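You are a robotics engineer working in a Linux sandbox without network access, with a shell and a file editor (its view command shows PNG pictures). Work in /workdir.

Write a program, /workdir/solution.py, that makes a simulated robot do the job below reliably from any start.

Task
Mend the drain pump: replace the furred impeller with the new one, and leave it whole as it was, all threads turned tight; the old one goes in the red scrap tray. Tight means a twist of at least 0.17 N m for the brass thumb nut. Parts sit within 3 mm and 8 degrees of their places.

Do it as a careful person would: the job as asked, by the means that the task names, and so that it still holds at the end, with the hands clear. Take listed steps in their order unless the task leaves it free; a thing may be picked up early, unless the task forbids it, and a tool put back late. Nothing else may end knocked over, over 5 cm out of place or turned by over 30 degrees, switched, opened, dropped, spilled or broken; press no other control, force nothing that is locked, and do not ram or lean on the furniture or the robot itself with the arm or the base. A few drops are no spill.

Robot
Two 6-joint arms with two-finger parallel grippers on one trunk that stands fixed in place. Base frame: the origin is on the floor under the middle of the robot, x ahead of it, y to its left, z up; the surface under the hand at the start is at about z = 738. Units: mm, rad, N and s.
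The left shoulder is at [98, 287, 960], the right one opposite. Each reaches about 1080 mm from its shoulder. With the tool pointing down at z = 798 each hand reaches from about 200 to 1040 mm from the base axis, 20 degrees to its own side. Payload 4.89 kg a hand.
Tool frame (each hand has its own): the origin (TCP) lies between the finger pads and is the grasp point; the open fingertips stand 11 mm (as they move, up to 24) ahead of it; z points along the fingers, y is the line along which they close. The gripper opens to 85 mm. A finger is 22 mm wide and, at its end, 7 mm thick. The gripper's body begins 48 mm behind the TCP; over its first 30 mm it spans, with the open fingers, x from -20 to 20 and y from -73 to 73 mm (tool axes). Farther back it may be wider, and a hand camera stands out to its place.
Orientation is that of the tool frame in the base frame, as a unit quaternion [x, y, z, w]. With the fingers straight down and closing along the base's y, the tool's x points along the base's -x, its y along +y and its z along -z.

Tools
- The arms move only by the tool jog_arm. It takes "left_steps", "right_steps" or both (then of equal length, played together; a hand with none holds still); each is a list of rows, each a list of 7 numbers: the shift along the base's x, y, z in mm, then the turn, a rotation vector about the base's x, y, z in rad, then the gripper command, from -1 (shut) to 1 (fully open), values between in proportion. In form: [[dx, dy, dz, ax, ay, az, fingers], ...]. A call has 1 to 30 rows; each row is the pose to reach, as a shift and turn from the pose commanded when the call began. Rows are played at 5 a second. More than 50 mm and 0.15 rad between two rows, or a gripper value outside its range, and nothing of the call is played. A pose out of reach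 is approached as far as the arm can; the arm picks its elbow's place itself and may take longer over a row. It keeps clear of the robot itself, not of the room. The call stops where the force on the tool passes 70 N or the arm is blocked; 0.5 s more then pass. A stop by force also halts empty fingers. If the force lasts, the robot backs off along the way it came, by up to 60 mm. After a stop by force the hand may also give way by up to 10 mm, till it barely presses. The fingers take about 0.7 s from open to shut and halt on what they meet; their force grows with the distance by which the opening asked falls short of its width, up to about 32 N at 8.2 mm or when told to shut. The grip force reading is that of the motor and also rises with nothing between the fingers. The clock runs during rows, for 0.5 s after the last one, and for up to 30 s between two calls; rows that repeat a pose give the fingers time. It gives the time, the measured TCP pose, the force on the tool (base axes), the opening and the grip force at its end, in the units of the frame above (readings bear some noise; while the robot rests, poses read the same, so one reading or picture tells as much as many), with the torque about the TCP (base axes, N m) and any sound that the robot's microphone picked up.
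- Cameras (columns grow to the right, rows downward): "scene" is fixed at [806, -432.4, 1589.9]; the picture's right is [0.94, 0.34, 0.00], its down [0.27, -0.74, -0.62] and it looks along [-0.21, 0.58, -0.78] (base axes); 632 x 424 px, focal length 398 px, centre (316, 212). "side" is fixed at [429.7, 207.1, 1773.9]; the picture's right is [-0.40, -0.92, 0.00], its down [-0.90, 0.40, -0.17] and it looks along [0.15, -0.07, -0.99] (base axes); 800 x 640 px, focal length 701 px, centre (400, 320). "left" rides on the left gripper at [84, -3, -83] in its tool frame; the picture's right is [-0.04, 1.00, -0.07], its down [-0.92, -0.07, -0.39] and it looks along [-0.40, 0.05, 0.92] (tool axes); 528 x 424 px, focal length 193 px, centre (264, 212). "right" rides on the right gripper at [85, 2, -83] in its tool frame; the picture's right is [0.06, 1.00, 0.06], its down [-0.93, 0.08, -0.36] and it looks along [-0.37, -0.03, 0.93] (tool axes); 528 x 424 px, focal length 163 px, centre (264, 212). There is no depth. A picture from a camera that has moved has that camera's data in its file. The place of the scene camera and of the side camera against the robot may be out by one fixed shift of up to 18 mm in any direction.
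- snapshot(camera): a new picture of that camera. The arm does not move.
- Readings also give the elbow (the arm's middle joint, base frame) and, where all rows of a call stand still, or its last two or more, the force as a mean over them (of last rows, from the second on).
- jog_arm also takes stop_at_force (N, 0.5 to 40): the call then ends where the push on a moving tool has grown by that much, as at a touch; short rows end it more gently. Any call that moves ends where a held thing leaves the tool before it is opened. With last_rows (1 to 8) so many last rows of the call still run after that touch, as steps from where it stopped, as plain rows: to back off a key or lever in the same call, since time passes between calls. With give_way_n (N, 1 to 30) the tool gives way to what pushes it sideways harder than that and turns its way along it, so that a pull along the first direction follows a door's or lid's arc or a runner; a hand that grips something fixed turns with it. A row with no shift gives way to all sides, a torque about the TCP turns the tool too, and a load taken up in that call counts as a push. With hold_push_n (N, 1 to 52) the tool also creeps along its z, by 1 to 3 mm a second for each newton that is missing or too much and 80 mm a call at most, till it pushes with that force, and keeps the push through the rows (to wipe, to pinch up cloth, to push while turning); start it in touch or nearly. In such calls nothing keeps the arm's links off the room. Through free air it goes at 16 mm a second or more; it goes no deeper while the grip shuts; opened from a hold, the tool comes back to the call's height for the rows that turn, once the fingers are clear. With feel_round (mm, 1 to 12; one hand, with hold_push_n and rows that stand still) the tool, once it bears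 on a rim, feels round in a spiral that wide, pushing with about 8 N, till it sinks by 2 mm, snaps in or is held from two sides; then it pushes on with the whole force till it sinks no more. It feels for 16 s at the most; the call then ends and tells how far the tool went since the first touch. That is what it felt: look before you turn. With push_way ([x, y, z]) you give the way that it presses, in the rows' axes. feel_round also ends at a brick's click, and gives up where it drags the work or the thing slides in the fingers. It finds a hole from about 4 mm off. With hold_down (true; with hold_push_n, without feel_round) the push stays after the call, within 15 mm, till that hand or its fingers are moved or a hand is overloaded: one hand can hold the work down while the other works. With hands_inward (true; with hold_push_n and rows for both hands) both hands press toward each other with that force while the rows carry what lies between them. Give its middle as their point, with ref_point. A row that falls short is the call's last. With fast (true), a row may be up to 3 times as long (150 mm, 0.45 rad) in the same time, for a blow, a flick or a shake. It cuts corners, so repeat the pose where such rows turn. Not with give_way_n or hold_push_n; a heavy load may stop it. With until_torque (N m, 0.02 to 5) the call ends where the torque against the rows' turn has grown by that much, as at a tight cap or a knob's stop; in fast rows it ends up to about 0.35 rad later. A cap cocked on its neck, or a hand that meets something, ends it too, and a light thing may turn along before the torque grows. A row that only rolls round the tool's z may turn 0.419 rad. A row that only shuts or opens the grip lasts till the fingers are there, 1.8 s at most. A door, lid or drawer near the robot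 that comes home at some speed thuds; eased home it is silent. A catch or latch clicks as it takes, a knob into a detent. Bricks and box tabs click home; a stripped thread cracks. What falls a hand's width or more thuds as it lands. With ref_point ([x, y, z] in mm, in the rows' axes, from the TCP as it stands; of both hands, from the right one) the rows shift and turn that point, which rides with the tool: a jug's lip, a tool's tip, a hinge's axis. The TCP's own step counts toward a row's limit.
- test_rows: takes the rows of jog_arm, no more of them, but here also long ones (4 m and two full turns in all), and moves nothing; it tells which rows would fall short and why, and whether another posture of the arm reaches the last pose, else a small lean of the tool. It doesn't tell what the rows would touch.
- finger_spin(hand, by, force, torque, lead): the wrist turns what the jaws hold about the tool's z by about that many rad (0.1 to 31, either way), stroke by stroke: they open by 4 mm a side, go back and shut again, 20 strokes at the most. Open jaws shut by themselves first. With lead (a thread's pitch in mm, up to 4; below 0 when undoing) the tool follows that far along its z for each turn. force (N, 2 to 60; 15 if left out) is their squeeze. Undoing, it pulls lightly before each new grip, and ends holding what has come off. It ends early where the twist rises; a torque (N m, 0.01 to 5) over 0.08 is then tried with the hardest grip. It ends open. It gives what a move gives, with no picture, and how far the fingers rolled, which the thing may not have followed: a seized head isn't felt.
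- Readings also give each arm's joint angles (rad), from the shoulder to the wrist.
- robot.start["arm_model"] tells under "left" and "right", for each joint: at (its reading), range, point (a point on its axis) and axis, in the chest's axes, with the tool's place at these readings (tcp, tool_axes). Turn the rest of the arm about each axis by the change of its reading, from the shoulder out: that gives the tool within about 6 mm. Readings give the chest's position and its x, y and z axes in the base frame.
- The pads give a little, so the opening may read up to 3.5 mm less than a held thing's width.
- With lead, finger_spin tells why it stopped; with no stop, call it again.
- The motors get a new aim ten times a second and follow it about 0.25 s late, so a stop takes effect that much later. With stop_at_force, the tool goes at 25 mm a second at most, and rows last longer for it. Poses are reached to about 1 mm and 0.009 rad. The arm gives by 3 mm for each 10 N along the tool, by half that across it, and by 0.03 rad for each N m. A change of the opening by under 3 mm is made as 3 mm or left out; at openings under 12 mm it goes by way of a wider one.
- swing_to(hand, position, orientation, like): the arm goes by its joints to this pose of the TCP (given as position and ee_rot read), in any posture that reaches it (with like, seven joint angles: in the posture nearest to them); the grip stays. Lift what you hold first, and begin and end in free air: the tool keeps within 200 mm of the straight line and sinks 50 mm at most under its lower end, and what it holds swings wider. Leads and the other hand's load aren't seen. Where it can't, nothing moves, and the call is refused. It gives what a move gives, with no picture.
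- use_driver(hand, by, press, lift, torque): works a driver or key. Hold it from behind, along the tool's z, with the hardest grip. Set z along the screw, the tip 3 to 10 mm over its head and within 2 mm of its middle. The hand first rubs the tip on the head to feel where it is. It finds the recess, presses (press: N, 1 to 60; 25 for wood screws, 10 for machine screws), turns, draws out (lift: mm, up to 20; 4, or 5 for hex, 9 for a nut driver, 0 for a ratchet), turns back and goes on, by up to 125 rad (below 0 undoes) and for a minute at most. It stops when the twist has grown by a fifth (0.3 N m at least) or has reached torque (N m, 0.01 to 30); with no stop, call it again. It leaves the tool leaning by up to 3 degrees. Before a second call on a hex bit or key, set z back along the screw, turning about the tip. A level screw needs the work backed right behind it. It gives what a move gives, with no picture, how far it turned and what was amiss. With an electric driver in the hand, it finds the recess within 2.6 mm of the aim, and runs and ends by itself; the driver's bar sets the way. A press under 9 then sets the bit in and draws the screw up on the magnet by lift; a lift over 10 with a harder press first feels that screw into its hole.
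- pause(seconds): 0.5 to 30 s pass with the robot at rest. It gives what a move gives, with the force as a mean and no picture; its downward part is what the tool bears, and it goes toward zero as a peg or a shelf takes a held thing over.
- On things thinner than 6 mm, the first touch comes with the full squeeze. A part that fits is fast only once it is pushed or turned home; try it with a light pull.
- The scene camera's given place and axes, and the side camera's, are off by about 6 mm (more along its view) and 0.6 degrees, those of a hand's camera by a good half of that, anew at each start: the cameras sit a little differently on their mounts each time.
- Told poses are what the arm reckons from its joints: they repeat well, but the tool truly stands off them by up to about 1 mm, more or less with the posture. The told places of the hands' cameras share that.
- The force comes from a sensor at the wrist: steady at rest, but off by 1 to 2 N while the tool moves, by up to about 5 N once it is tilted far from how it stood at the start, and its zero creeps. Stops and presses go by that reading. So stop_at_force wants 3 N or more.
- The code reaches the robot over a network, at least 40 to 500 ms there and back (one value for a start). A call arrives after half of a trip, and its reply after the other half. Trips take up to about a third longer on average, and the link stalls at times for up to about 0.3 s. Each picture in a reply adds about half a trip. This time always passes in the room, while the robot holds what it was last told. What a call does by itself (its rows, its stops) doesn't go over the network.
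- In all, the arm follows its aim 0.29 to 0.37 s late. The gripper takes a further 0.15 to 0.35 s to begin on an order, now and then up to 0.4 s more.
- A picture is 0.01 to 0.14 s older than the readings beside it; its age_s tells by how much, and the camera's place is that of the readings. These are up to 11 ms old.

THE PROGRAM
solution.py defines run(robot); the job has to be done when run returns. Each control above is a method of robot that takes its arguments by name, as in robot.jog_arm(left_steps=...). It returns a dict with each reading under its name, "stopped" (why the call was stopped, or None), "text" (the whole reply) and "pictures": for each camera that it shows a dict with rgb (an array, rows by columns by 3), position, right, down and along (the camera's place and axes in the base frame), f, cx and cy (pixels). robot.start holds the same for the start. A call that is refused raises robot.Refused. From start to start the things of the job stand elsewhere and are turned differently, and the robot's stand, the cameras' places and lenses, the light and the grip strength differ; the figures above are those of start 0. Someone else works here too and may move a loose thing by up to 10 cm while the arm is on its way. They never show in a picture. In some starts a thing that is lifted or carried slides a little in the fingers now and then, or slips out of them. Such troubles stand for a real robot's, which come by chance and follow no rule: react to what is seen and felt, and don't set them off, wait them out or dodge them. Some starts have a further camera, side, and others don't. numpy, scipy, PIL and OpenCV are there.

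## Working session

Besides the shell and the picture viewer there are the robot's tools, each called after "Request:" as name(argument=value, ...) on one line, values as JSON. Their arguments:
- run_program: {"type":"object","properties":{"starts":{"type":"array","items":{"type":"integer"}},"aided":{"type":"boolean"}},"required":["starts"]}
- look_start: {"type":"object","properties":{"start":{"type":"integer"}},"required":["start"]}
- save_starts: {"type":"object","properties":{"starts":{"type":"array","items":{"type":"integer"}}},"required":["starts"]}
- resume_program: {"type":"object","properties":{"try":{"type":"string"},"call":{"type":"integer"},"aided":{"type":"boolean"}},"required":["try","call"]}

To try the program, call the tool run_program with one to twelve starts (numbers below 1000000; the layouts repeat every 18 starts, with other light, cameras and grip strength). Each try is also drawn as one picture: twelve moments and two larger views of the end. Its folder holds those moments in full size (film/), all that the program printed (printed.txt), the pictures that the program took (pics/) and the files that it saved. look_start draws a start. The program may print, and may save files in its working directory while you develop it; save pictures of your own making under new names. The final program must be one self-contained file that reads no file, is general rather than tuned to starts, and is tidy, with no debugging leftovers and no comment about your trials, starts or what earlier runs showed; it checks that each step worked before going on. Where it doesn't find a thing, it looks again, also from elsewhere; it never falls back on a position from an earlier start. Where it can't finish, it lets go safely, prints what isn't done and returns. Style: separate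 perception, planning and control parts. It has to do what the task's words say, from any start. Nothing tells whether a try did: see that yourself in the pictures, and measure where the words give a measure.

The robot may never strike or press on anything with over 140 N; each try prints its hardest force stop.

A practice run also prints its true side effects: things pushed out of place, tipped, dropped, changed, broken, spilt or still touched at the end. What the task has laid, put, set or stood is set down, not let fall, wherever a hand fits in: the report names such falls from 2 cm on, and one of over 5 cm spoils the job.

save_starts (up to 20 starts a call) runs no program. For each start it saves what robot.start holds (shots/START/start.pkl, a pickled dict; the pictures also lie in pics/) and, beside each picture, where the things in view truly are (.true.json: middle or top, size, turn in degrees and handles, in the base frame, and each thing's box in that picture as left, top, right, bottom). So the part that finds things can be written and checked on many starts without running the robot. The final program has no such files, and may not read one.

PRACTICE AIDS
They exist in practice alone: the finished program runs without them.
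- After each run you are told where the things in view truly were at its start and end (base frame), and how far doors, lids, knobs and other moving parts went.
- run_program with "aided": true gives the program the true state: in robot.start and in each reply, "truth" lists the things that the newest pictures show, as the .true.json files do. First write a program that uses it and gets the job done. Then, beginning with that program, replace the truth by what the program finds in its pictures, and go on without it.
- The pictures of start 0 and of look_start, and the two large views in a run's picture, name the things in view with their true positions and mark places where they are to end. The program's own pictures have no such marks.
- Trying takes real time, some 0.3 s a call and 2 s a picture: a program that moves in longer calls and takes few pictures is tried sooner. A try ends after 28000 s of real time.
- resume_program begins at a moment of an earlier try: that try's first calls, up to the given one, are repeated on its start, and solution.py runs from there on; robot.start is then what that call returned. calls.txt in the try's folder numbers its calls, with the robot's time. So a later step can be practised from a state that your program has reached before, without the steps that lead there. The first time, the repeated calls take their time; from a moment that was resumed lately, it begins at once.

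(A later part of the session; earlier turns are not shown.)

```bash
cd /workdir/dev && cat src/c_perception.py
```

```text
# ======================================================================================
# Perception: colour spots suggest where a thing is; fitting its edges tells exactly.
# ======================================================================================

CALIBRATION_SLACK = (0.05, 4, 4, 0, 0.008, 0.008, 0.008)
NO_SHIFT = np.zeros((1, 3))


def sample(image, pixels):
    """Bilinear look-up at an array of pixel positions."""
    grid = (pixels.reshape(pixels.shape[0], -1, 2) - 0.5).astype(np.float32)
    values = cv2.remap(image, grid, None, cv2.INTER_LINEAR, borderMode=cv2.BORDER_REPLICATE)
    return values.reshape(pixels.shape[:-1] + image.shape[2:])


class View:
    """A picture with its camera.

    A hand camera also has its gripper, and the error of its told place: a shift in the
    tool's axes and a turn in its own, in one array that all its views share.
    """

    def __init__(self, picture, gripper=None, error=None):
        self.colours = np.log(np.asarray(picture["rgb"], np.float32) + 30)
        self.focal = picture["f"]
        self.centre = np.array([picture["cx"], picture["cy"]], float)
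        axes = np.column_stack([picture[name] for name in ("right", "down", "along")])
        self.told = Pose(picture["position"], Rotation.from_matrix(axes).as_matrix())
        self.gripper, self.error = gripper, error
        grey = self.colours.mean(axis=2, keepdims=True)
        self.vivid = cv2.GaussianBlur(grey + 2 * (self.colours - grey), (0, 0), 0.6)
        self.faint, self.directions = self._edge_directions()

    def _edge_directions(self):
        """The contrast of mere grain, and each clear edge's direction as a doubled angle."""
        dx, dy = (cv2.Scharr(self.vivid, cv2.CV_32F, i, 1 - i) / 32 for i in (1, 0))
        xx, yy, xy = (dx * dx).sum(axis=2), (dy * dy).sum(axis=2), (dx * dy).sum(axis=2)
        faint = max(0.03, 2 * float(np.sqrt(np.median(xx + yy))))
        return faint, np.dstack([xx - yy, 2 * xy]) / (xx + yy + faint ** 2)[..., None]

    @property
    def camera(self):
        if self.error is None:
            return self.told
        return Pose(self.told.p + self.gripper.pose.R @ self.error[:3],
                    self.told.R @ turn(self.error[3:]))

    def project(self, points):
        local = self.camera.inverse().apply(points)
        return self.centre + self.focal * local[..., :2] / np.maximum(local[..., 2:], 1.0)

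    def pixel_size(self, point):
        return length(point - self.camera.p) / self.focal

    def shows(self, points, blockers=()):
        pixels, eye = self.project(points), self.camera.p
        shown = np.all((pixels > 4) & (pixels < np.array(self.colours.shape[1::-1]) - 4), axis=1)
        for thing in list(blockers) + [self.gripper] * (self.gripper is not None):
            shown[shown] = ~thing.hides(points[shown], eye)
        return shown

    def edges_of(self, thing, blockers):
        """The indices, places and pictured normals of the thing's edge samples in sight."""
        points, tangents = thing.outline(self.camera.p)
        slant = length(np.cross(tangents, unit(points - self.camera.p)))
        side_on = slant > np.where(thing.shape.placed, 0.3, 0.75)
        seen = np.flatnonzero(side_on & self.shows(points, blockers))
        along = unit(self.project(points[seen] + tangents[seen]) - self.project(points[seen]))
        return seen, points[seen], along[:, ::-1] * (1, -1)

    def nearest_edges(self, pixels, normals, reach):
        """For each pixel the best edge within reach along its normal, and its weight."""
        steps = np.arange(-reach - 1, reach + 1.25, 0.5)
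        lines = pixels[:, None] + steps[:, None] * normals[:, None]
        aside = (normals[:, ::-1] * (1, -1))[:, None]
        profile = sum(sample(self.vivid, lines + k * aside) for k in (-0.8, 0, 0.8)) / 3
        slope = length(profile[:, 2:] - profile[:, :-2])
        before, here, after = slope[:, :-2], slope[:, 1:-1], slope[:, 2:]
        places = steps[2:-2] + 0.25 * (after - before) / np.maximum(2 * here - before - after, 1e-6)
        strength = (here >= before) * (here > after) * here
        best = np.arange(len(pixels)), np.argmax(strength * np.exp(-(steps[2:-2] / reach) ** 2), axis=1)
        weights = strength[best] ** 2 / (strength[best] ** 2 + (2 * self.faint) ** 2)
        return pixels + np.where(weights > 0, places[best], 0)[:, None] * normals, weights


def evidence(thing, view, blockers, shifts, directions):
    """For the thing's edge samples in a view: their weights, doubled normals and support.

    Samples that crowd together in the picture share their weight.
    """
    _, points, normals = view.edges_of(thing, [thing, *blockers])
    if not len(points):
        return np.zeros(0), np.zeros((0, 2)), np.zeros((len(shifts), 0))
    pictured = view.project(points) * view.pixel_size(thing.middle)
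    weights = 1 / np.exp(-cdist(pictured, pictured, "sqeuclidean") / 2).sum(axis=1)
    x, y = normals.T
    doubled = np.column_stack([x * x - y * y, 2 * x * y])
    found = sample(directions, view.project(points + shifts[:, None]))
    return weights, doubled, (found * doubled).sum(axis=2)


def agreement(thing, views, blockers=(), shifts=NO_SHIFT, blurred=None, wary=0.0):
    """How well the pictures' edges run along the thing's, up to 1, for each shift of it.

    wary discounts that share of the support which any one straight edge would give as well.
    """
    total, count = np.zeros(len(shifts)), 0.0
    for view, directions in zip(views, blurred or [view.directions for view in views]):
        weights, doubled, support = evidence(thing, view, blockers, shifts, directions)
        total += support @ weights - wary * length((support * weights) @ doubled)
        count += weights.sum()
    return total / max(count, 0.2 * len(thing.shape.points) * np.sqrt(len(views)))


def fit(slack, views, blockers=(), reaches=(3, 2, 1.5, 1.5), axes=np.eye(3), calibrate=False):
    """Move things until their edges lie on those in the views.

    slack maps each thing to how far off its pose may be: three shifts and three turns, in
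    the given axes. With calibrate, the things' size and the camera's error are fitted too.
    """
    things = list(slack)
    poses, middles = [t.pose for t in things], [t.middle for t in things]
    spread = np.concatenate([slack[t] for t in things] + [CALIBRATION_SLACK] * calibrate)
    size, error = things[0].size, np.copy(views[0].error)

    def apply(state):
        change = state * spread
        for i, thing in enumerate(things):
            shift, R = axes @ change[6 * i:6 * i + 3], turn(axes @ change[6 * i + 3:6 * i + 6])
            thing.pose = Pose(middles[i] + shift + R @ (poses[i].p - middles[i]), R @ poses[i].R)
            if calibrate:
                thing.size = size + change[-7]
        if calibrate:
            views[0].error[:] = error + change[-6:]

    def misses(state, matches):
        apply(state)
        return np.concatenate([
            ((view.project(thing.outline(view.camera.p)[0][seen]) - found) * normals).sum(axis=1)
            for view, thing, seen, normals, found, _ in matches])

    state, free = np.zeros(len(spread)), np.flatnonzero(spread)
    for reach in reaches:
        matches = []
        for view, thing in itertools.product(views, things):
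            seen, points, normals = view.edges_of(thing, [*things, *blockers])
            if len(seen):
                found, weights = view.nearest_edges(view.project(points), normals, reach)
                matches.append((view, thing, seen, normals, found, weights * thing.shape.placed[seen]))
        if not matches:
            break
        strength = np.concatenate([match[-1] for match in matches])
        miss = misses(state, matches)
        slopes = np.column_stack([(misses(state + nudge, matches) - miss) / 0.01
                                  for nudge in 0.01 * np.eye(len(spread))[free]])
        for _ in range(4):
            weighted = slopes.T * strength / (1 + (3 * miss / reach) ** 2)
            step = np.linalg.solve(weighted @ slopes + np.eye(len(free)),
                                   -weighted @ miss - state[free])
            state[free] += step
            miss = miss + slopes @ step
        apply(state)


def ground(centre, radius, cell):
    """A square grid of level points round the centre."""
    steps = np.arange(-round(radius / cell), round(radius / cell) + 1) * cell
    return centre + np.dstack([*np.meshgrid(steps, steps), np.zeros((len(steps),) * 2)])


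def spots(thing, views, radius, count, blockers=()):
    """The likeliest places for the thing's middle: spots of its colour and width."""
    cell = thing.shape.radius / 6
    grid = ground(thing.middle, radius + 12 * cell, cell)
    total, looks = np.zeros(grid.shape[:2]), np.zeros(grid.shape[:2])
    for view in views:
        smooth = cv2.GaussianBlur(view.colours, (0, 0), 1.0)
        tint = cv2.GaussianBlur(sample(smooth, view.project(grid)) @ thing.shape.colour, (0, 0), 2.2)
        around = [np.roll(tint, shift, (0, 1))
                  for shift in circle(0 * UP, 11, 8)[:, :2].round().astype(int)]
        shown = view.shows(grid.reshape(-1, 3), blockers).reshape(looks.shape)
        total += shown * np.sqrt(np.maximum(tint - np.sort(around, axis=0)[-2], 0))
        looks += shown
    merit = total / (looks + 0.5) * (apart(grid, thing.middle) <= radius)
    places = []
    while len(places) < count and merit.max() > 0:
        places.append(grid[np.unravel_index(merit.argmax(), merit.shape)])
        merit[apart(grid, places[-1]) < 1.5 * thing.shape.radius] = 0
    return places


def attitudes(shape, up=UP):
    """A thing's distinct rotations, closely spaced, in which this direction points up."""
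    period, step = shape.period, 6 / apart(shape.points, 0).max()
    if apart(up, 0) > 0.01:
        period, step = 2 * np.pi, max(step, 0.25)
    count = max(1, round(period / step))
    return [turn(yaw * UP) @ turn(-lean_towards(up)) for yaw in angles(count, period)]


def match(thing, views, places, rotations, slack, blockers=(), enough=1.0):
    """The best fit of a thing near these places, in these rotations: (agreement, pose)."""
    cell = max(1.0, slack[0] / 3)
    levels = np.array([-1, 0, 1]) * slack[2] if slack[2] > 3 else [0]
    shifts = np.vstack([ground(z * UP, 2 * slack[0], cell).reshape(-1, 3) for z in levels])
    blur = [max(0.7, 0.5 * cell / view.pixel_size(thing.middle)) for view in views]
    blurred = [cv2.GaussianBlur(v.directions, (0, 0), b) for v, b in zip(views, blur)]
    best = (0.0, thing.pose)
    for place in places:
        guesses = []
        for R in rotations:
            guess = thing.at(Pose(place - R @ UP * thing.size * thing.shape.height, R))
            merits = agreement(guess, views, blockers, shifts, blurred)
            guess.pose = guess.pose.shifted(shifts[merits.argmax()])
            guesses.append((merits.max(), guess))
        for _, guess in sorted(guesses, key=first)[-3:]:
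            fit({guess: slack}, views, blockers, (round(2 + 2 * max(blur)), 3, 2, 1.5, 1.5))
            merit = agreement(guess, views, blockers)[0]
            if merit > best[0]:
                best = (merit, guess.pose)
        if best[0] > enough:
            break
    return best


def clutter(views, grid, blockers):
    """How far the surface is from bare at each point of a grid: about 0 to 1, 1 if unseen."""
    worst, looks = np.zeros(grid.shape[:2]), np.zeros(grid.shape[:2])
    for view in views:
        shown = view.shows(grid.reshape(-1, 3), blockers).reshape(looks.shape)
        shown = cv2.erode(shown.astype(np.uint8), np.ones((7, 7), np.uint8))
        edges = length(cv2.GaussianBlur(view.directions, (0, 0), 2.0))
        worst = np.maximum(worst, shown * sample(edges, view.project(grid)))
        looks += shown
    return np.where(looks > 0, worst, 1.0)


class Scene:
    """What is known of the things, kept up to date from views."""

    LIKELY, FAIR, SURE, SHARP = 0.22, 0.35, 0.45, 0.6

    def __init__(self):
        self.motor = Thing("pump", MOTOR)
        self.housing = Thing("housing", HOUSING)
        self.nuts = [Thing("thumb nut", NUT) for _ in STUD_ANGLES]
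        self.old = Thing("furred impeller", OLD_IMPELLER)
        self.new = Thing("new impeller", NEW_IMPELLER)
        self.tray = Thing("scrap tray", TRAY)
        self.seats = {self.housing: HOUSING_SEAT * UP,
                      self.old: IMPELLER_SEAT * UP, self.new: IMPELLER_SEAT * UP}
        self.seats.update({nut: stud_place(i, NUT_SEAT) for i, nut in enumerate(self.nuts)})
        self.fitted = [self.old, self.housing, *self.nuts]
        self.fallen = set()
        self.held = None

    @property
    def floor(self):
        """The height of the board that the pump stands on."""
        return TABLE_Z + BOARD_THICKNESS if self.motor.pose is None else self.motor.pose.p[2]

    @property
    def skyline(self):
        return self.floor + (HOUSING_SEAT + HOUSING_TOP) * self.motor.size

    def others(self, *things):
        """All things with a known place, except these."""
        return [t for t in (self.motor, self.tray, *self.seats)
                if t.pose is not None and t not in things]

    def seat(self, part):
        return Pose(self.motor.point(self.seats[part]), self.motor.pose.R)

    def gap(self, part):
        """How far a part stands above its seat."""
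        return part.pose.p[2] - self.seat(part).p[2]

    def outer_parts(self):
        """The parts on the pump that can be seen."""
        covered = (self.old, self.new) if self.housing in self.fitted else ()
        return [part for part in self.fitted if part not in covered]

    def whole_pump(self):
        shape = MOTOR.joined(*((part.shape, self.seats[part]) for part in self.outer_parts()))
        return Thing("pump", shape, self.motor.pose, self.motor.size)

    def guess(self, thing, point):
        return thing.at(Pose(at_height(point, self.floor)))

    def put_pump(self, pose):
        """Take the pump, with its parts as they sit on it, to be at this pose."""
        before, self.motor.pose = self.motor.pose, pose
        for part in self.fitted:
            moved = self.seat(part) if before is None else pose @ before.inverse() @ part.pose
            part.pose = Pose(at_height(self.seat(part).p, moved.p[2]), moved.R)

    def sight_pump(self, views, centre, radius):
        """Find the pump roughly, its height included."""
        pump = self.guess(self.whole_pump(), centre)
        merit, pose = match(pump, views, spots(pump, views, radius, 3), attitudes(pump.shape),
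                            (12, 12, 7, 0, 0, 0.1), enough=self.FAIR)
        if merit >= self.LIKELY:
            self.put_pump(pose)
        return merit >= self.LIKELY

    def calibrate(self, views):
        """Measure the parts' size and the hand camera's error on views of the closed pump."""
        pump = self.whole_pump()
        fit({pump: (5, 5, 5, 0, 0, 0.05)}, views, reaches=(10, 8, 6, 4, 3, 2), calibrate=True)
        self.put_pump(pump.pose)
        self.resize(pump.size)
        for part in self.fitted:
            part.pose = self.seat(part)
        things = [self.motor, *self.outer_parts()]
        fit({thing: (1, 1, 2, 0, 0, 0.02) for thing in things}, views, calibrate=True)
        good = all(agreement(thing, views, things)[0] > self.SURE for thing in things)
        self.resize(self.motor.size if good else 1.0)
        views[0].error[:] *= good
        return good

    def resize(self, size):
        for part in (self.motor, *self.seats):
            part.size = size

    def track_pump(self, views, centre, radius):
        """Follow the pump and its parts; if it has been moved, search round the centre."""
        pump, blockers = self.whole_pump(), self.others(self.motor, *self.fitted)
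        nearby = [turn(a * UP) @ pump.pose.R for a in np.linspace(-0.15, 0.15, 7)]
        merit, pose = match(pump, views, [pump.middle], nearby, (3, 3, 0, 0, 0, 0.05), blockers)
        if merit < self.SURE:
            places = [pump.middle, *spots(self.guess(pump, centre), views, radius, 3, blockers)]
            merit, pose = match(pump, views, places, attitudes(pump.shape),
                                (12, 12, 0, 0, 0, 0.1), blockers)
        if merit < self.SURE:
            return False
        self.put_pump(pose)
        slack = {part: (1, 1, 1.5, 0, 0, 0.03) for part in self.outer_parts()}
        fit({self.motor: (1, 1, 0, 0, 0, 0.02), **slack}, views, blockers)
        return True

    def is_vacant(self, place, thing):
        """True unless a look-alike of the thing is known to be there."""
        return all(length(place - other.middle) > 1.3 * thing.shape.radius
                   for other in self.others(thing) if other.shape.radius == thing.shape.radius)

    def has_room(self, thing, pose):
        seen = thing.at(pose)
        return thing is self.tray or self.is_vacant(seen.middle, thing) and all(
            other.clearance(seen.corners) > -4 for other in self.others(thing))

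    def doubt(self, thing, pose, views):
        """What speaks against a fallen thing's pose: little to go by, or no footing."""
        seen, blockers = thing.at(pose), self.others(thing)
        afloat = min(abs(seen.lowest - self.floor + below) for below in (0, BOARD_THICKNESS))
        if seen.lowest > self.floor:
            afloat = min(afloat, *(other.clearance(seen.corners) for other in blockers))
        scant = agreement(seen, views, blockers) - agreement(seen, views, blockers, wary=0.5)
        propped = length(thing.shape.stances - UP @ pose.R).min() > 0.22
        return scant[0] + 0.05 * np.clip(afloat - 1, 0, 4) + 0.06 * propped

    def unrest(self, thing, place, views):
        """How busy the bench looks round a place for the thing; 0 if it is bare there.

        It tells a part from its picture on the leaflet.
        """
        extent = apart(thing.shape.corners, 0).max()
        grid = ground(at_height(place, self.floor), extent + 60, 3.0)
        busy = clutter(views, grid, self.others(thing))
        around = busy[abs(apart(grid, place) - extent - 30) < 18]
        return max(np.median(around * (around < 1)) - 0.3, 0.0)

    def candidates(self, thing, views, centre, radius, ups, rise=ON_BENCH):
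        """Fits of the thing to the spots at this height over the board, as (merit, pose)."""
        guess, blockers = thing.at(Pose(at_height(centre, self.floor + rise))), self.others(thing)
        off, fits = max(4.0, thing.shape.radius / 4), []
        places = [p for p in spots(guess, views, radius, 8, blockers) if self.is_vacant(p, thing)]
        for place in places[:5 if rise == ON_BENCH else 3]:
            unrest = self.unrest(thing, place, views) if rise == ON_BENCH else 0.0
            for up in ups if unrest < 0.25 else ():
                tilt = 0.15 * (up[2] < 0.99)
                merit, pose = match(guess, views, [place], attitudes(thing.shape, up),
                                    (off, off, 5, tilt, tilt, 0.15), blockers)
                doubt = self.doubt(thing, pose, views) if thing in self.fallen else 0.3 * tilt
                if self.has_room(thing, pose) and not 0.01 < pose.tilt < 0.25:
                    fits.append((merit - doubt - 2 * unrest, pose))
        return fits

    def sightings(self, thing, views, centre, radius):
        """Where something like the thing shows from afar, the likeliest place first."""
        ups, places = thing.shape.rests() if thing in self.fallen else (UP,), []
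        for merit, pose in sorted(self.candidates(thing, views, centre, radius, ups), key=first)[::-1]:
            place = thing.at(pose).middle
            if merit > (self.LIKELY + self.FAIR) / 2 and all(apart(place, p) > 40 for p in places):
                places.append(place)
        return places

    def find(self, thing, views, centre, radius, rise=ON_BENCH):
        """Find a loose thing within a radius of the centre, about so high over the board.

        It stands or leans there, unless it has fallen: then it may lie any way up, and on
        the pump as well.
        """
        rests, pump = thing.shape.rests(), self.motor.pose.p
        fits = [(0.0, None), *self.candidates(thing, views, centre, radius, rests[:1], rise)]
        if thing in self.fallen:
            fits += self.candidates(thing, views, centre, radius, rests[1:], rise)
            area = (centre, radius) if radius < 100 else (pump, 100)
            for ledge in PUMP_LEDGES if apart(centre, pump) < radius + 100 else ():
                fits += self.candidates(thing, views, *area, rests, self.motor.size * ledge)
        elif thing is not self.tray and max(fits, key=first)[0] < self.SHARP:
            leaning = [up for up in rests[1:] if up[2] > 0.8]
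            fits += self.candidates(thing, views, centre, radius, leaning, rise)
        merit, pose = max(fits, key=first)
        if merit > self.FAIR:
            thing.pose = pose
        return merit > self.FAIR

    def pump_in_place(self, view):
        """True if this view shows the pump where it is taken to be."""
        blockers = self.others(self.motor, *self.fitted)
        nudges = ground(0 * UP, 3, 0.75).reshape(-1, 3)
        merits = agreement(self.whole_pump(), [view], blockers, nudges)
        return merits.max() > self.SURE and length(nudges[merits.argmax()]) < 1.2

    def confirm(self, thing, views):
        """Refine a thing's pose, provided that the newest view still shows it there."""
        guess, blockers = thing.at(thing.pose), self.others(thing)
        tilt = 0.1 if thing.pose.tilt > 0.1 else 0.0
        fit({guess: (1.5, 1.5, 2, tilt, tilt, 0.05)}, views, blockers, (4, 3, 2, 1.5, 1.5))
        there = agreement(guess, views[-1:], blockers)[0] >= self.FAIR
        if there:
            thing.pose = guess.pose
        return there

    def see_held(self, view):
        """The pose of the held thing in this view from the hand, or None if it isn't seen.

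        One view can't tell a slide across the pads from one along them; it takes the latter.
        """
        hand, thing = view.gripper.pose, self.held
        shifts = np.outer(np.arange(-12, 8.5, 0.5), hand.R @ UP)
        guesses = []
        for twist in np.linspace(-0.15, 0.15, 7):
            turned = thing.pose @ Pose.facing(0 * UP, twist)
            merits = agreement(thing.at(turned), [view], (), shifts) - 0.01 * length(shifts)
            guesses.append((merits.max() - 0.5 * abs(twist), turned.shifted(shifts[merits.argmax()])))
        guess = thing.at(max(guesses, key=first)[1])
        fit({guess: (0, 0.3, 1, 0.01, 0.08, 0.03)}, [view], axes=hand.R)
        before, after = agreement(thing, [view])[0], agreement(guess, [view])[0]
        if max(before, after) < self.FAIR:
            return None
        return guess.pose if after > before + 0.15 else thing.pose
```

```bash
cd /workdir/dev && cat src/d_planning.py src/e_control.py
```

```text
# ======================================================================================
# Planning: what an arm can reach, how to take a thing, where to put it, where to hold.
# ======================================================================================

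WRIST_LIMIT = 2.8
TILT_LIMIT = 1.05


class Reach:
    """An arm's geometry: its upright first axis, with the tool set off to one side."""

    TOOL, SET_OFF, WRIST_LINK, STRETCH, JOINT_RADIUS = 242.0, 133.0, 100.0, 803.0, 62.0

    def __init__(self, base):
        self.base = np.asarray(base, float)
        self.side = np.sign(self.base[1])

    def neutral_yaw(self, point):
        """The hand's yaw over this point with the wrist in the middle of its range."""
        skew = np.arcsin(min(1.0, self.SET_OFF / apart(point, self.base)))
        return bearing(point - self.base) + self.side * skew

    def wrist(self, pose):
        return wrap(pose.yaw - self.neutral_yaw(pose.apply(self.TOOL * UP)))

    def over(self, point, wrist=0.0):
        """The upright hand at this point, with this wrist angle."""
        return Pose.facing(point, self.neutral_yaw(point) + wrist)

    def joints(self, pose):
        """Where the three wrist joints are, from the forearm out."""
        last = pose.apply(self.TOOL * UP)
        across = heading(self.neutral_yaw(last) + np.pi / 2)
        middle = last + self.WRIST_LINK * unit(np.cross(pose.R @ UP, across))
        return np.array([middle + self.side * self.SET_OFF * across, middle, last])

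    def excess(self, pose):
        """How far a pose of the hand lies beyond reach; negative if it is within it."""
        return length(self.joints(pose)[0] - self.base) - self.STRETCH

    def inward(self, point):
        return unit((self.base - point) * FLAT)

    def drawn_in(self, pose):
        """The pose, moved towards the arm as far as needed to reach it."""
        while self.excess(pose) > 0:
            pose = pose.shifted(3 * self.inward(pose.p))
        return pose

    def leant(self, pose, pivot, lift):
        """The pose, leant about a pivot as far as needed to reach it from lift above."""
        R = turn(0.02 * np.cross(UP, self.inward(pivot)))
        while self.excess(pose.shifted(lift * UP)) > 0 and pose.tilt <= TILT_LIMIT:
            pose = Pose(pivot + R @ (pose.p - pivot), R @ pose.R)
        return pose

    def allows(self, pose):
        """True if the hand can come down to this pose, with the wrist high and on the near side."""
        return (pose.tilt <= TILT_LIMIT and pose.R[0, 2] < 0.35
                and abs(self.wrist(pose)) <= WRIST_LIMIT - 0.3 * pose.tilt
                and self.excess(pose.shifted(40 * UP)) <= 0
                and self.joints(pose)[:, 2].min() > pose.p[2] + self.JOINT_RADIUS)


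class Hold:
    """How a part is pinched: its width there, and the height of the fingertips on it.

    A rough hold takes it round its widest part, with room to spare; it will do to stand it up.
    """

    def __init__(self, part, rough=False):
        k, self.rough = part.size, rough
        if part.shape is NUT:
            width, self.tips, spare = NUT_WIDTH, NUT_TOP * k - 8.5, 18.0 if rough else 8.5
        elif part.shape is HOUSING and rough:
            width, self.tips, spare = 2 * HOUSING_RADIUS, 10.0, 14.0
        elif part.shape is HOUSING:
            width, self.tips, spare = 2 * INLET_RADIUS, HOUSING_TOP * k - 16.0, 17.0
        elif rough:
            width, self.tips, spare = 2 * DISC_RADIUS, -2.0, 13.0
        else:
            width, self.tips, spare = 2 * HUB_RADIUS, VANE_TOP * k + 1.8, 13.0
        self.width, self.opening = width * k, width * k + spare
        self.pinch = (self.tips + 5.0) * UP

    def grasp(self, twist=0.0, pitch=0.0):
        """The hand's pose in the part's frame; a pitch tips it about the line of the pinch."""
        R = turn(twist * UP) @ turn((0, pitch, 0))
        return Pose(self.pinch + R @ UP * (fingertip_reach(0) - 5.0), R)

    def is_true(self, in_hand):
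        """True if a part at this pose in the hand's frame sits straight and as deep as meant."""
        off = in_hand.apply(self.pinch) - self.grasp().inverse().apply(self.pinch)
        return not self.rough and in_hand.tilt < 0.12 and length(off) < 3


def room_for(reach, hand, obstacles):
    """The least distance from the obstacles to the hand or the wrist behind it."""
    points, joints = hand.corners, reach.joints(hand.pose)
    near = [thing for thing in obstacles if apart(thing.pose.p, hand.pose.p) < 300]
    return min([thing.clearance(joints) - reach.JOINT_RADIUS for thing in obstacles]
               + [min(thing.clearance(points), hand.clearance(thing.corners)) for thing in near])


def plan_grasp(reach, part, obstacles, failed, goal=None):
    """A hold on a part and the hand's pose for it, as nearly along the part's axis as can be.

    Poses like those that have failed are passed over. goal is where the part is to go.
    """
    twists, floor = bearing(UP @ part.pose.R) + angles(24), part.lowest + 1.5
    holds = [Hold(part), Hold(part, rough=True)]
    for hold in holds if len(failed) < 2 else holds[::-1]:
        opened, shut = (Thing("hand", hand_shape(width)) for width in (hold.opening, hold.width))
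        for pitch in np.arange(0, 2.7, 0.1):
            options = []
            for twist, way in itertools.product(twists, (1, -1) if pitch else (1,)):
                grasp = hold.grasp(twist, way * pitch)
                lift = max(0.0, floor - shut.at(part.pose @ grasp).lowest)
                pose = (part.pose @ grasp).shifted(lift * UP)
                slope, hand = abs(pose.R[2, 1]), opened.at(pose)
                if (lift > 12 or slope > (0.15 if lift else 0.5) or not reach.allows(pose)
                        or any(pose.is_near(other, 15, 0.5) for other in failed)
                        or hand.clearance(part.corners) < 1):
                    continue
                wrist = max(abs(reach.wrist(at @ grasp)) for at in (part.pose, goal or part.pose))
                room = room_for(reach, hand, obstacles)
                if room > 2 + 5 * pose.tilt:
                    options.append((wrist + 4 * slope + 2 * pose.R[2, 0] - min(room, 30) / 10, pose))
            if options:
                return hold, min(options, key=first)[1]
    raise Setback(f"the hand can't get at the {part.name}")


def plan_set_down(reach, start, part, hold, point, obstacles):
    """The pose of the hand that has its part on a point, as nearly upright as can be."""
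    in_hand, hand = start.inverse() @ part.pose, Thing("hand", hand_shape(hold.width))
    for tilt in np.linspace(TILT_LIMIT - 0.01, 0, 6):
        options = []
        for yaw in angles(24):
            upright = Pose.facing(point, yaw) @ in_hand.inverse()
            pose = Pose.facing(point, upright.yaw, unit(upright.lean) * min(upright.tilt, tilt))
            pose = reach.leant(pose.shifted(point - part.at(pose @ in_hand).middle), point, 80)
            pose = pose.shifted((point[2] - min(part.at(pose @ in_hand).lowest, hand.at(pose).lowest)) * UP)
            room = room_for(reach, hand.at(pose.shifted(5 * UP)), obstacles)
            if reach.allows(pose) and room > 2 + 5 * pose.tilt:
                roll = abs(reach.wrist(pose) - np.clip(reach.wrist(start), -1.6, 1.6))
                options.append((roll - min(room, 40) / 10 - 2 * reach.side * pose.R[1, 2], pose))
        if options:
            return min(options, key=first)[1]
    raise Setback(f"the hand has no room to set the {part.name} down")


def plan_parking(reach, scene, part, wish, margin, views):
    """A bare spot for a part near the wished place, out of the other hand's way."""
    cell, radius = 3.0, part.size * apart(part.shape.corners, 0).max()
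    grid, others = ground(wish, 240, cell), scene.others(part)
    across = 2 * round((radius + 22) / cell) + 1
    patch = cv2.getStructuringElement(cv2.MORPH_ELLIPSE, (across, across))
    cost = 5 * np.maximum(cv2.dilate(clutter(views, grid, others), patch), 0.2)
    cost += apart(grid, wish) / 120 + 2 * ((grid[..., 1] - scene.motor.pose.p[1]) * reach.side < 0)
    cost += np.maximum(apart(grid, reach.base) - reach.STRETCH, 0) / 20
    for thing in others:
        room = apart(grid, thing.pose.p) - apart(thing.corners, thing.pose.p).max() - radius
        cost += np.maximum(margin - room, 0) / 5
    return grid[np.unravel_index(cost.argmin(), cost.shape)]


def slanted(point, way, slant, twist):
    """A pose at a point, whose wrist leans over towards a bearing."""
    return Pose.facing(point, way + twist, slant * heading(way + np.pi / 2))


def plan_corner_hold(reach, motor):
    """Shut fingertips on a corner of the base, which keep the pump from turning.

    Gives (pose, opening).
    """
    corners = motor.point(box((-65, 65), (-48, 48), (BASE_TOP,)))
    point = min(corners, key=lambda corner: apart(corner, reach.base))
    outward = bearing(point - motor.pose.p)
    way = outward + np.clip(wrap(bearing(reach.inward(point)) - outward), -0.7, 0.7)
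    pose = slanted(point, way, 0.87, reach.side * np.pi / 2)
    return pose @ Pose((0, 7 * np.sign(pose.R[2, 1]), fingertip_reach(0))), 0.0


def plan_straddle(reach, motor):
    """Fingertips on the plate at both sides of the impeller, which keep the pump from lifting.

    They come in from over a stud, as there is no room between two. Gives (pose, opening).
    """
    easy = bearing(reach.inward(motor.pose.p)) - 0.45 * reach.side
    off = wrap(motor.pose.yaw + STUD_ANGLES[0] - easy, 2 * np.pi / len(STUD_ANGLES))
    way = easy + off - np.clip(off, -0.15, 0.15)
    opening = 2 * DISC_RADIUS * motor.size + 11
    pose = slanted(motor.point(PLATE_TOP * UP) + 14 * heading(way), way, 1.0, np.pi)
    return pose @ Pose((11, 0, fingertip_reach(opening))), opening

# ======================================================================================
# Control
# ======================================================================================

TURNED_OVER = np.diag([-1.0, 1.0, -1.0])


class Arm:
    """One arm. Its aim is the pose of the hand last commanded, which rows count from."""

    ROWS, STEP, TURN_STEP, ROLL_STEP = 30, 35.0, 0.135, 0.41

    def __init__(self, robot, side):
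        start = robot.start
        self.robot, self.side, self.reply = robot, side, start
        first_axis = np.array(start["arm_model"][side]["point"][0], float)
        self.reach = Reach(start["chest position"] + first_axis @ np.array(start["chest axes"]))
        self.camera_error = np.zeros(6)
        self.aim = self.pose
        self.fingers = 1.0
        self.zero = 0.0, 0.0

    def read(self, name):
        return np.array(self.reply[f"{self.side}_{name}"], float)

    @property
    def pose(self):
        return Pose(self.read("position"),
                    Rotation.from_quat(self.read("ee_rot")).as_matrix() @ TURNED_OVER)

    @property
    def opening(self):
        return float(self.read("opening"))

    @property
    def push(self):
        """The upward force on the tool since it was last tared."""
        return self.read("contact_force")[2] - self.zero[0]

    @property
    def twist(self):
        """The torque on the tool about the vertical; tightening makes it rise."""
        return self.read("torque")[2] - self.zero[1]

    def tare(self):
        self.zero = self.read("contact_force")[2], self.read("torque")[2]

    def view_from(self, reply):
        gripper = Thing("gripper", gripper_shape(self.opening), self.pose)
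        return View(reply["pictures"][self.side], gripper, self.camera_error)

    def look(self):
        return self.view_from(self.robot.snapshot(camera=self.side))

    def play(self, poses, **options):
        """Go through the poses, a row each. True if the call was stopped on the way."""
        for begin in range(0, len(poses), self.ROWS):
            part, rows, turned = poses[begin:begin + self.ROWS], [], np.zeros(3)
            for pose in part:
                short = turn_vector(pose.R @ self.aim.R.T)
                turned = min((short, short - 2 * np.pi * unit(short)), key=lambda v: length(v - turned))
                rows.append([*map(float, pose.p - self.aim.p), *map(float, turned), self.fingers])
            self.reply = self.robot.jog_arm(**{f"{self.side}_steps": rows}, **options)
            stopped = bool(self.reply["stopped"])
            if stopped and "row's line" in self.reply["text"]:
                way = unit(part[-1].p - self.aim.p)
                self.aim = self.aim.shifted(way * ((self.pose.p - self.aim.p) @ way))
            elif stopped or "hold_push_n" in options:
                self.aim = self.pose
            else:
                self.aim = part[-1]
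            if stopped:
                return True
        return False

    def stretch(self, start, end, step=STEP):
        """The rows from one pose to another, turning the way that the wrist allows."""
        def unwound(pose):
            return self.reach.neutral_yaw(pose.apply(Reach.TOOL * UP)) + self.reach.wrist(pose)

        shift, lean, yaw = end.p - start.p, end.lean - start.lean, unwound(end) - unwound(start)
        rolling = length(shift) < 0.9 and max(start.tilt, end.tilt) < 0.02
        count = int(max(length(shift) / step, np.hypot(yaw, length(lean))
                        / (self.ROLL_STEP if rolling else self.TURN_STEP))) + 1
        return [Pose.facing(start.p + t * shift, start.yaw + t * yaw, start.lean + t * lean)
                for t in np.linspace(0, 1, count + 1)[1:]]

    def go(self, *waypoints, opening=None, step=STEP):
        """Move through free air, and make sure of getting there."""
        if opening is not None:
            self.ask_opening(opening)
        poses, goal, force = [], waypoints[-1], self.read("contact_force")
        for start, end in zip((self.aim, *waypoints), waypoints):
            poses += self.stretch(start, end, step) + [end]
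        for _ in range(2):
            if self.play(poses):
                break
            if self.pose.is_near(goal, 2.5, 0.025):
                return
            self.aim = self.pose
            if length(self.read("contact_force")) > length(force) + 8:
                break
            poses = self.stretch(self.aim, goal, step) + [goal]
        raise Setback(f"the {self.side} hand did not get where it was sent")

    def shift(self, shift, step=2.0):
        """A short, slow move that may press or pull on something."""
        end = self.aim.shifted(shift)
        return self.play(self.stretch(self.aim, end, step) + [end, end])

    def feel(self, shift, step=1.5, force=4.0):
        """Move until something is touched. True if it was."""
        return self.play(self.stretch(self.aim, self.aim.shifted(shift), step), stop_at_force=force)

    def hold_down(self, force):
        """Press straight down, and keep pressing while the other hand works."""
        self.play([self.aim] * 10, hold_push_n=force, push_way=[0, 0, -1], hold_down=True)

    def lift_off(self):
        """End a hold-down."""
        self.shift((8 + max(self.push, 0) / 1.6) * UP, step=5)
        self.aim = self.pose

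    def press(self, force):
        """Sink until the hand presses about this hard, then stop pressing where it is."""
        for _ in range(12):
            missing = force - self.push
            if missing < 3 or self.shift(-min(missing / 3, 4) * UP):
                break
        self.shift((self.pose.p[2] - self.aim.p[2]) * UP, step=3)

    def roll_to(self, wrist, rise=0.0, **options):
        end = self.reach.over(self.aim.p + rise * UP, wrist)
        return self.play(self.stretch(self.aim, end), **options)

    def rest(self):
        self.play([self.aim] * 2)

    def ask_opening(self, opening):
        self.fingers = float(np.clip(opening / 42.5 - 1, -1, 1))

    def open_to(self, opening):
        self.ask_opening(opening)
        self.play([self.aim])

    def shut_on(self, width):
        """Shut the fingers. True if they have met something about this wide."""
        self.tare()
        self.open_to(0)
        return self.holds(width)

    def holds(self, width):
        return -4.5 < self.opening - width < 3.5
```

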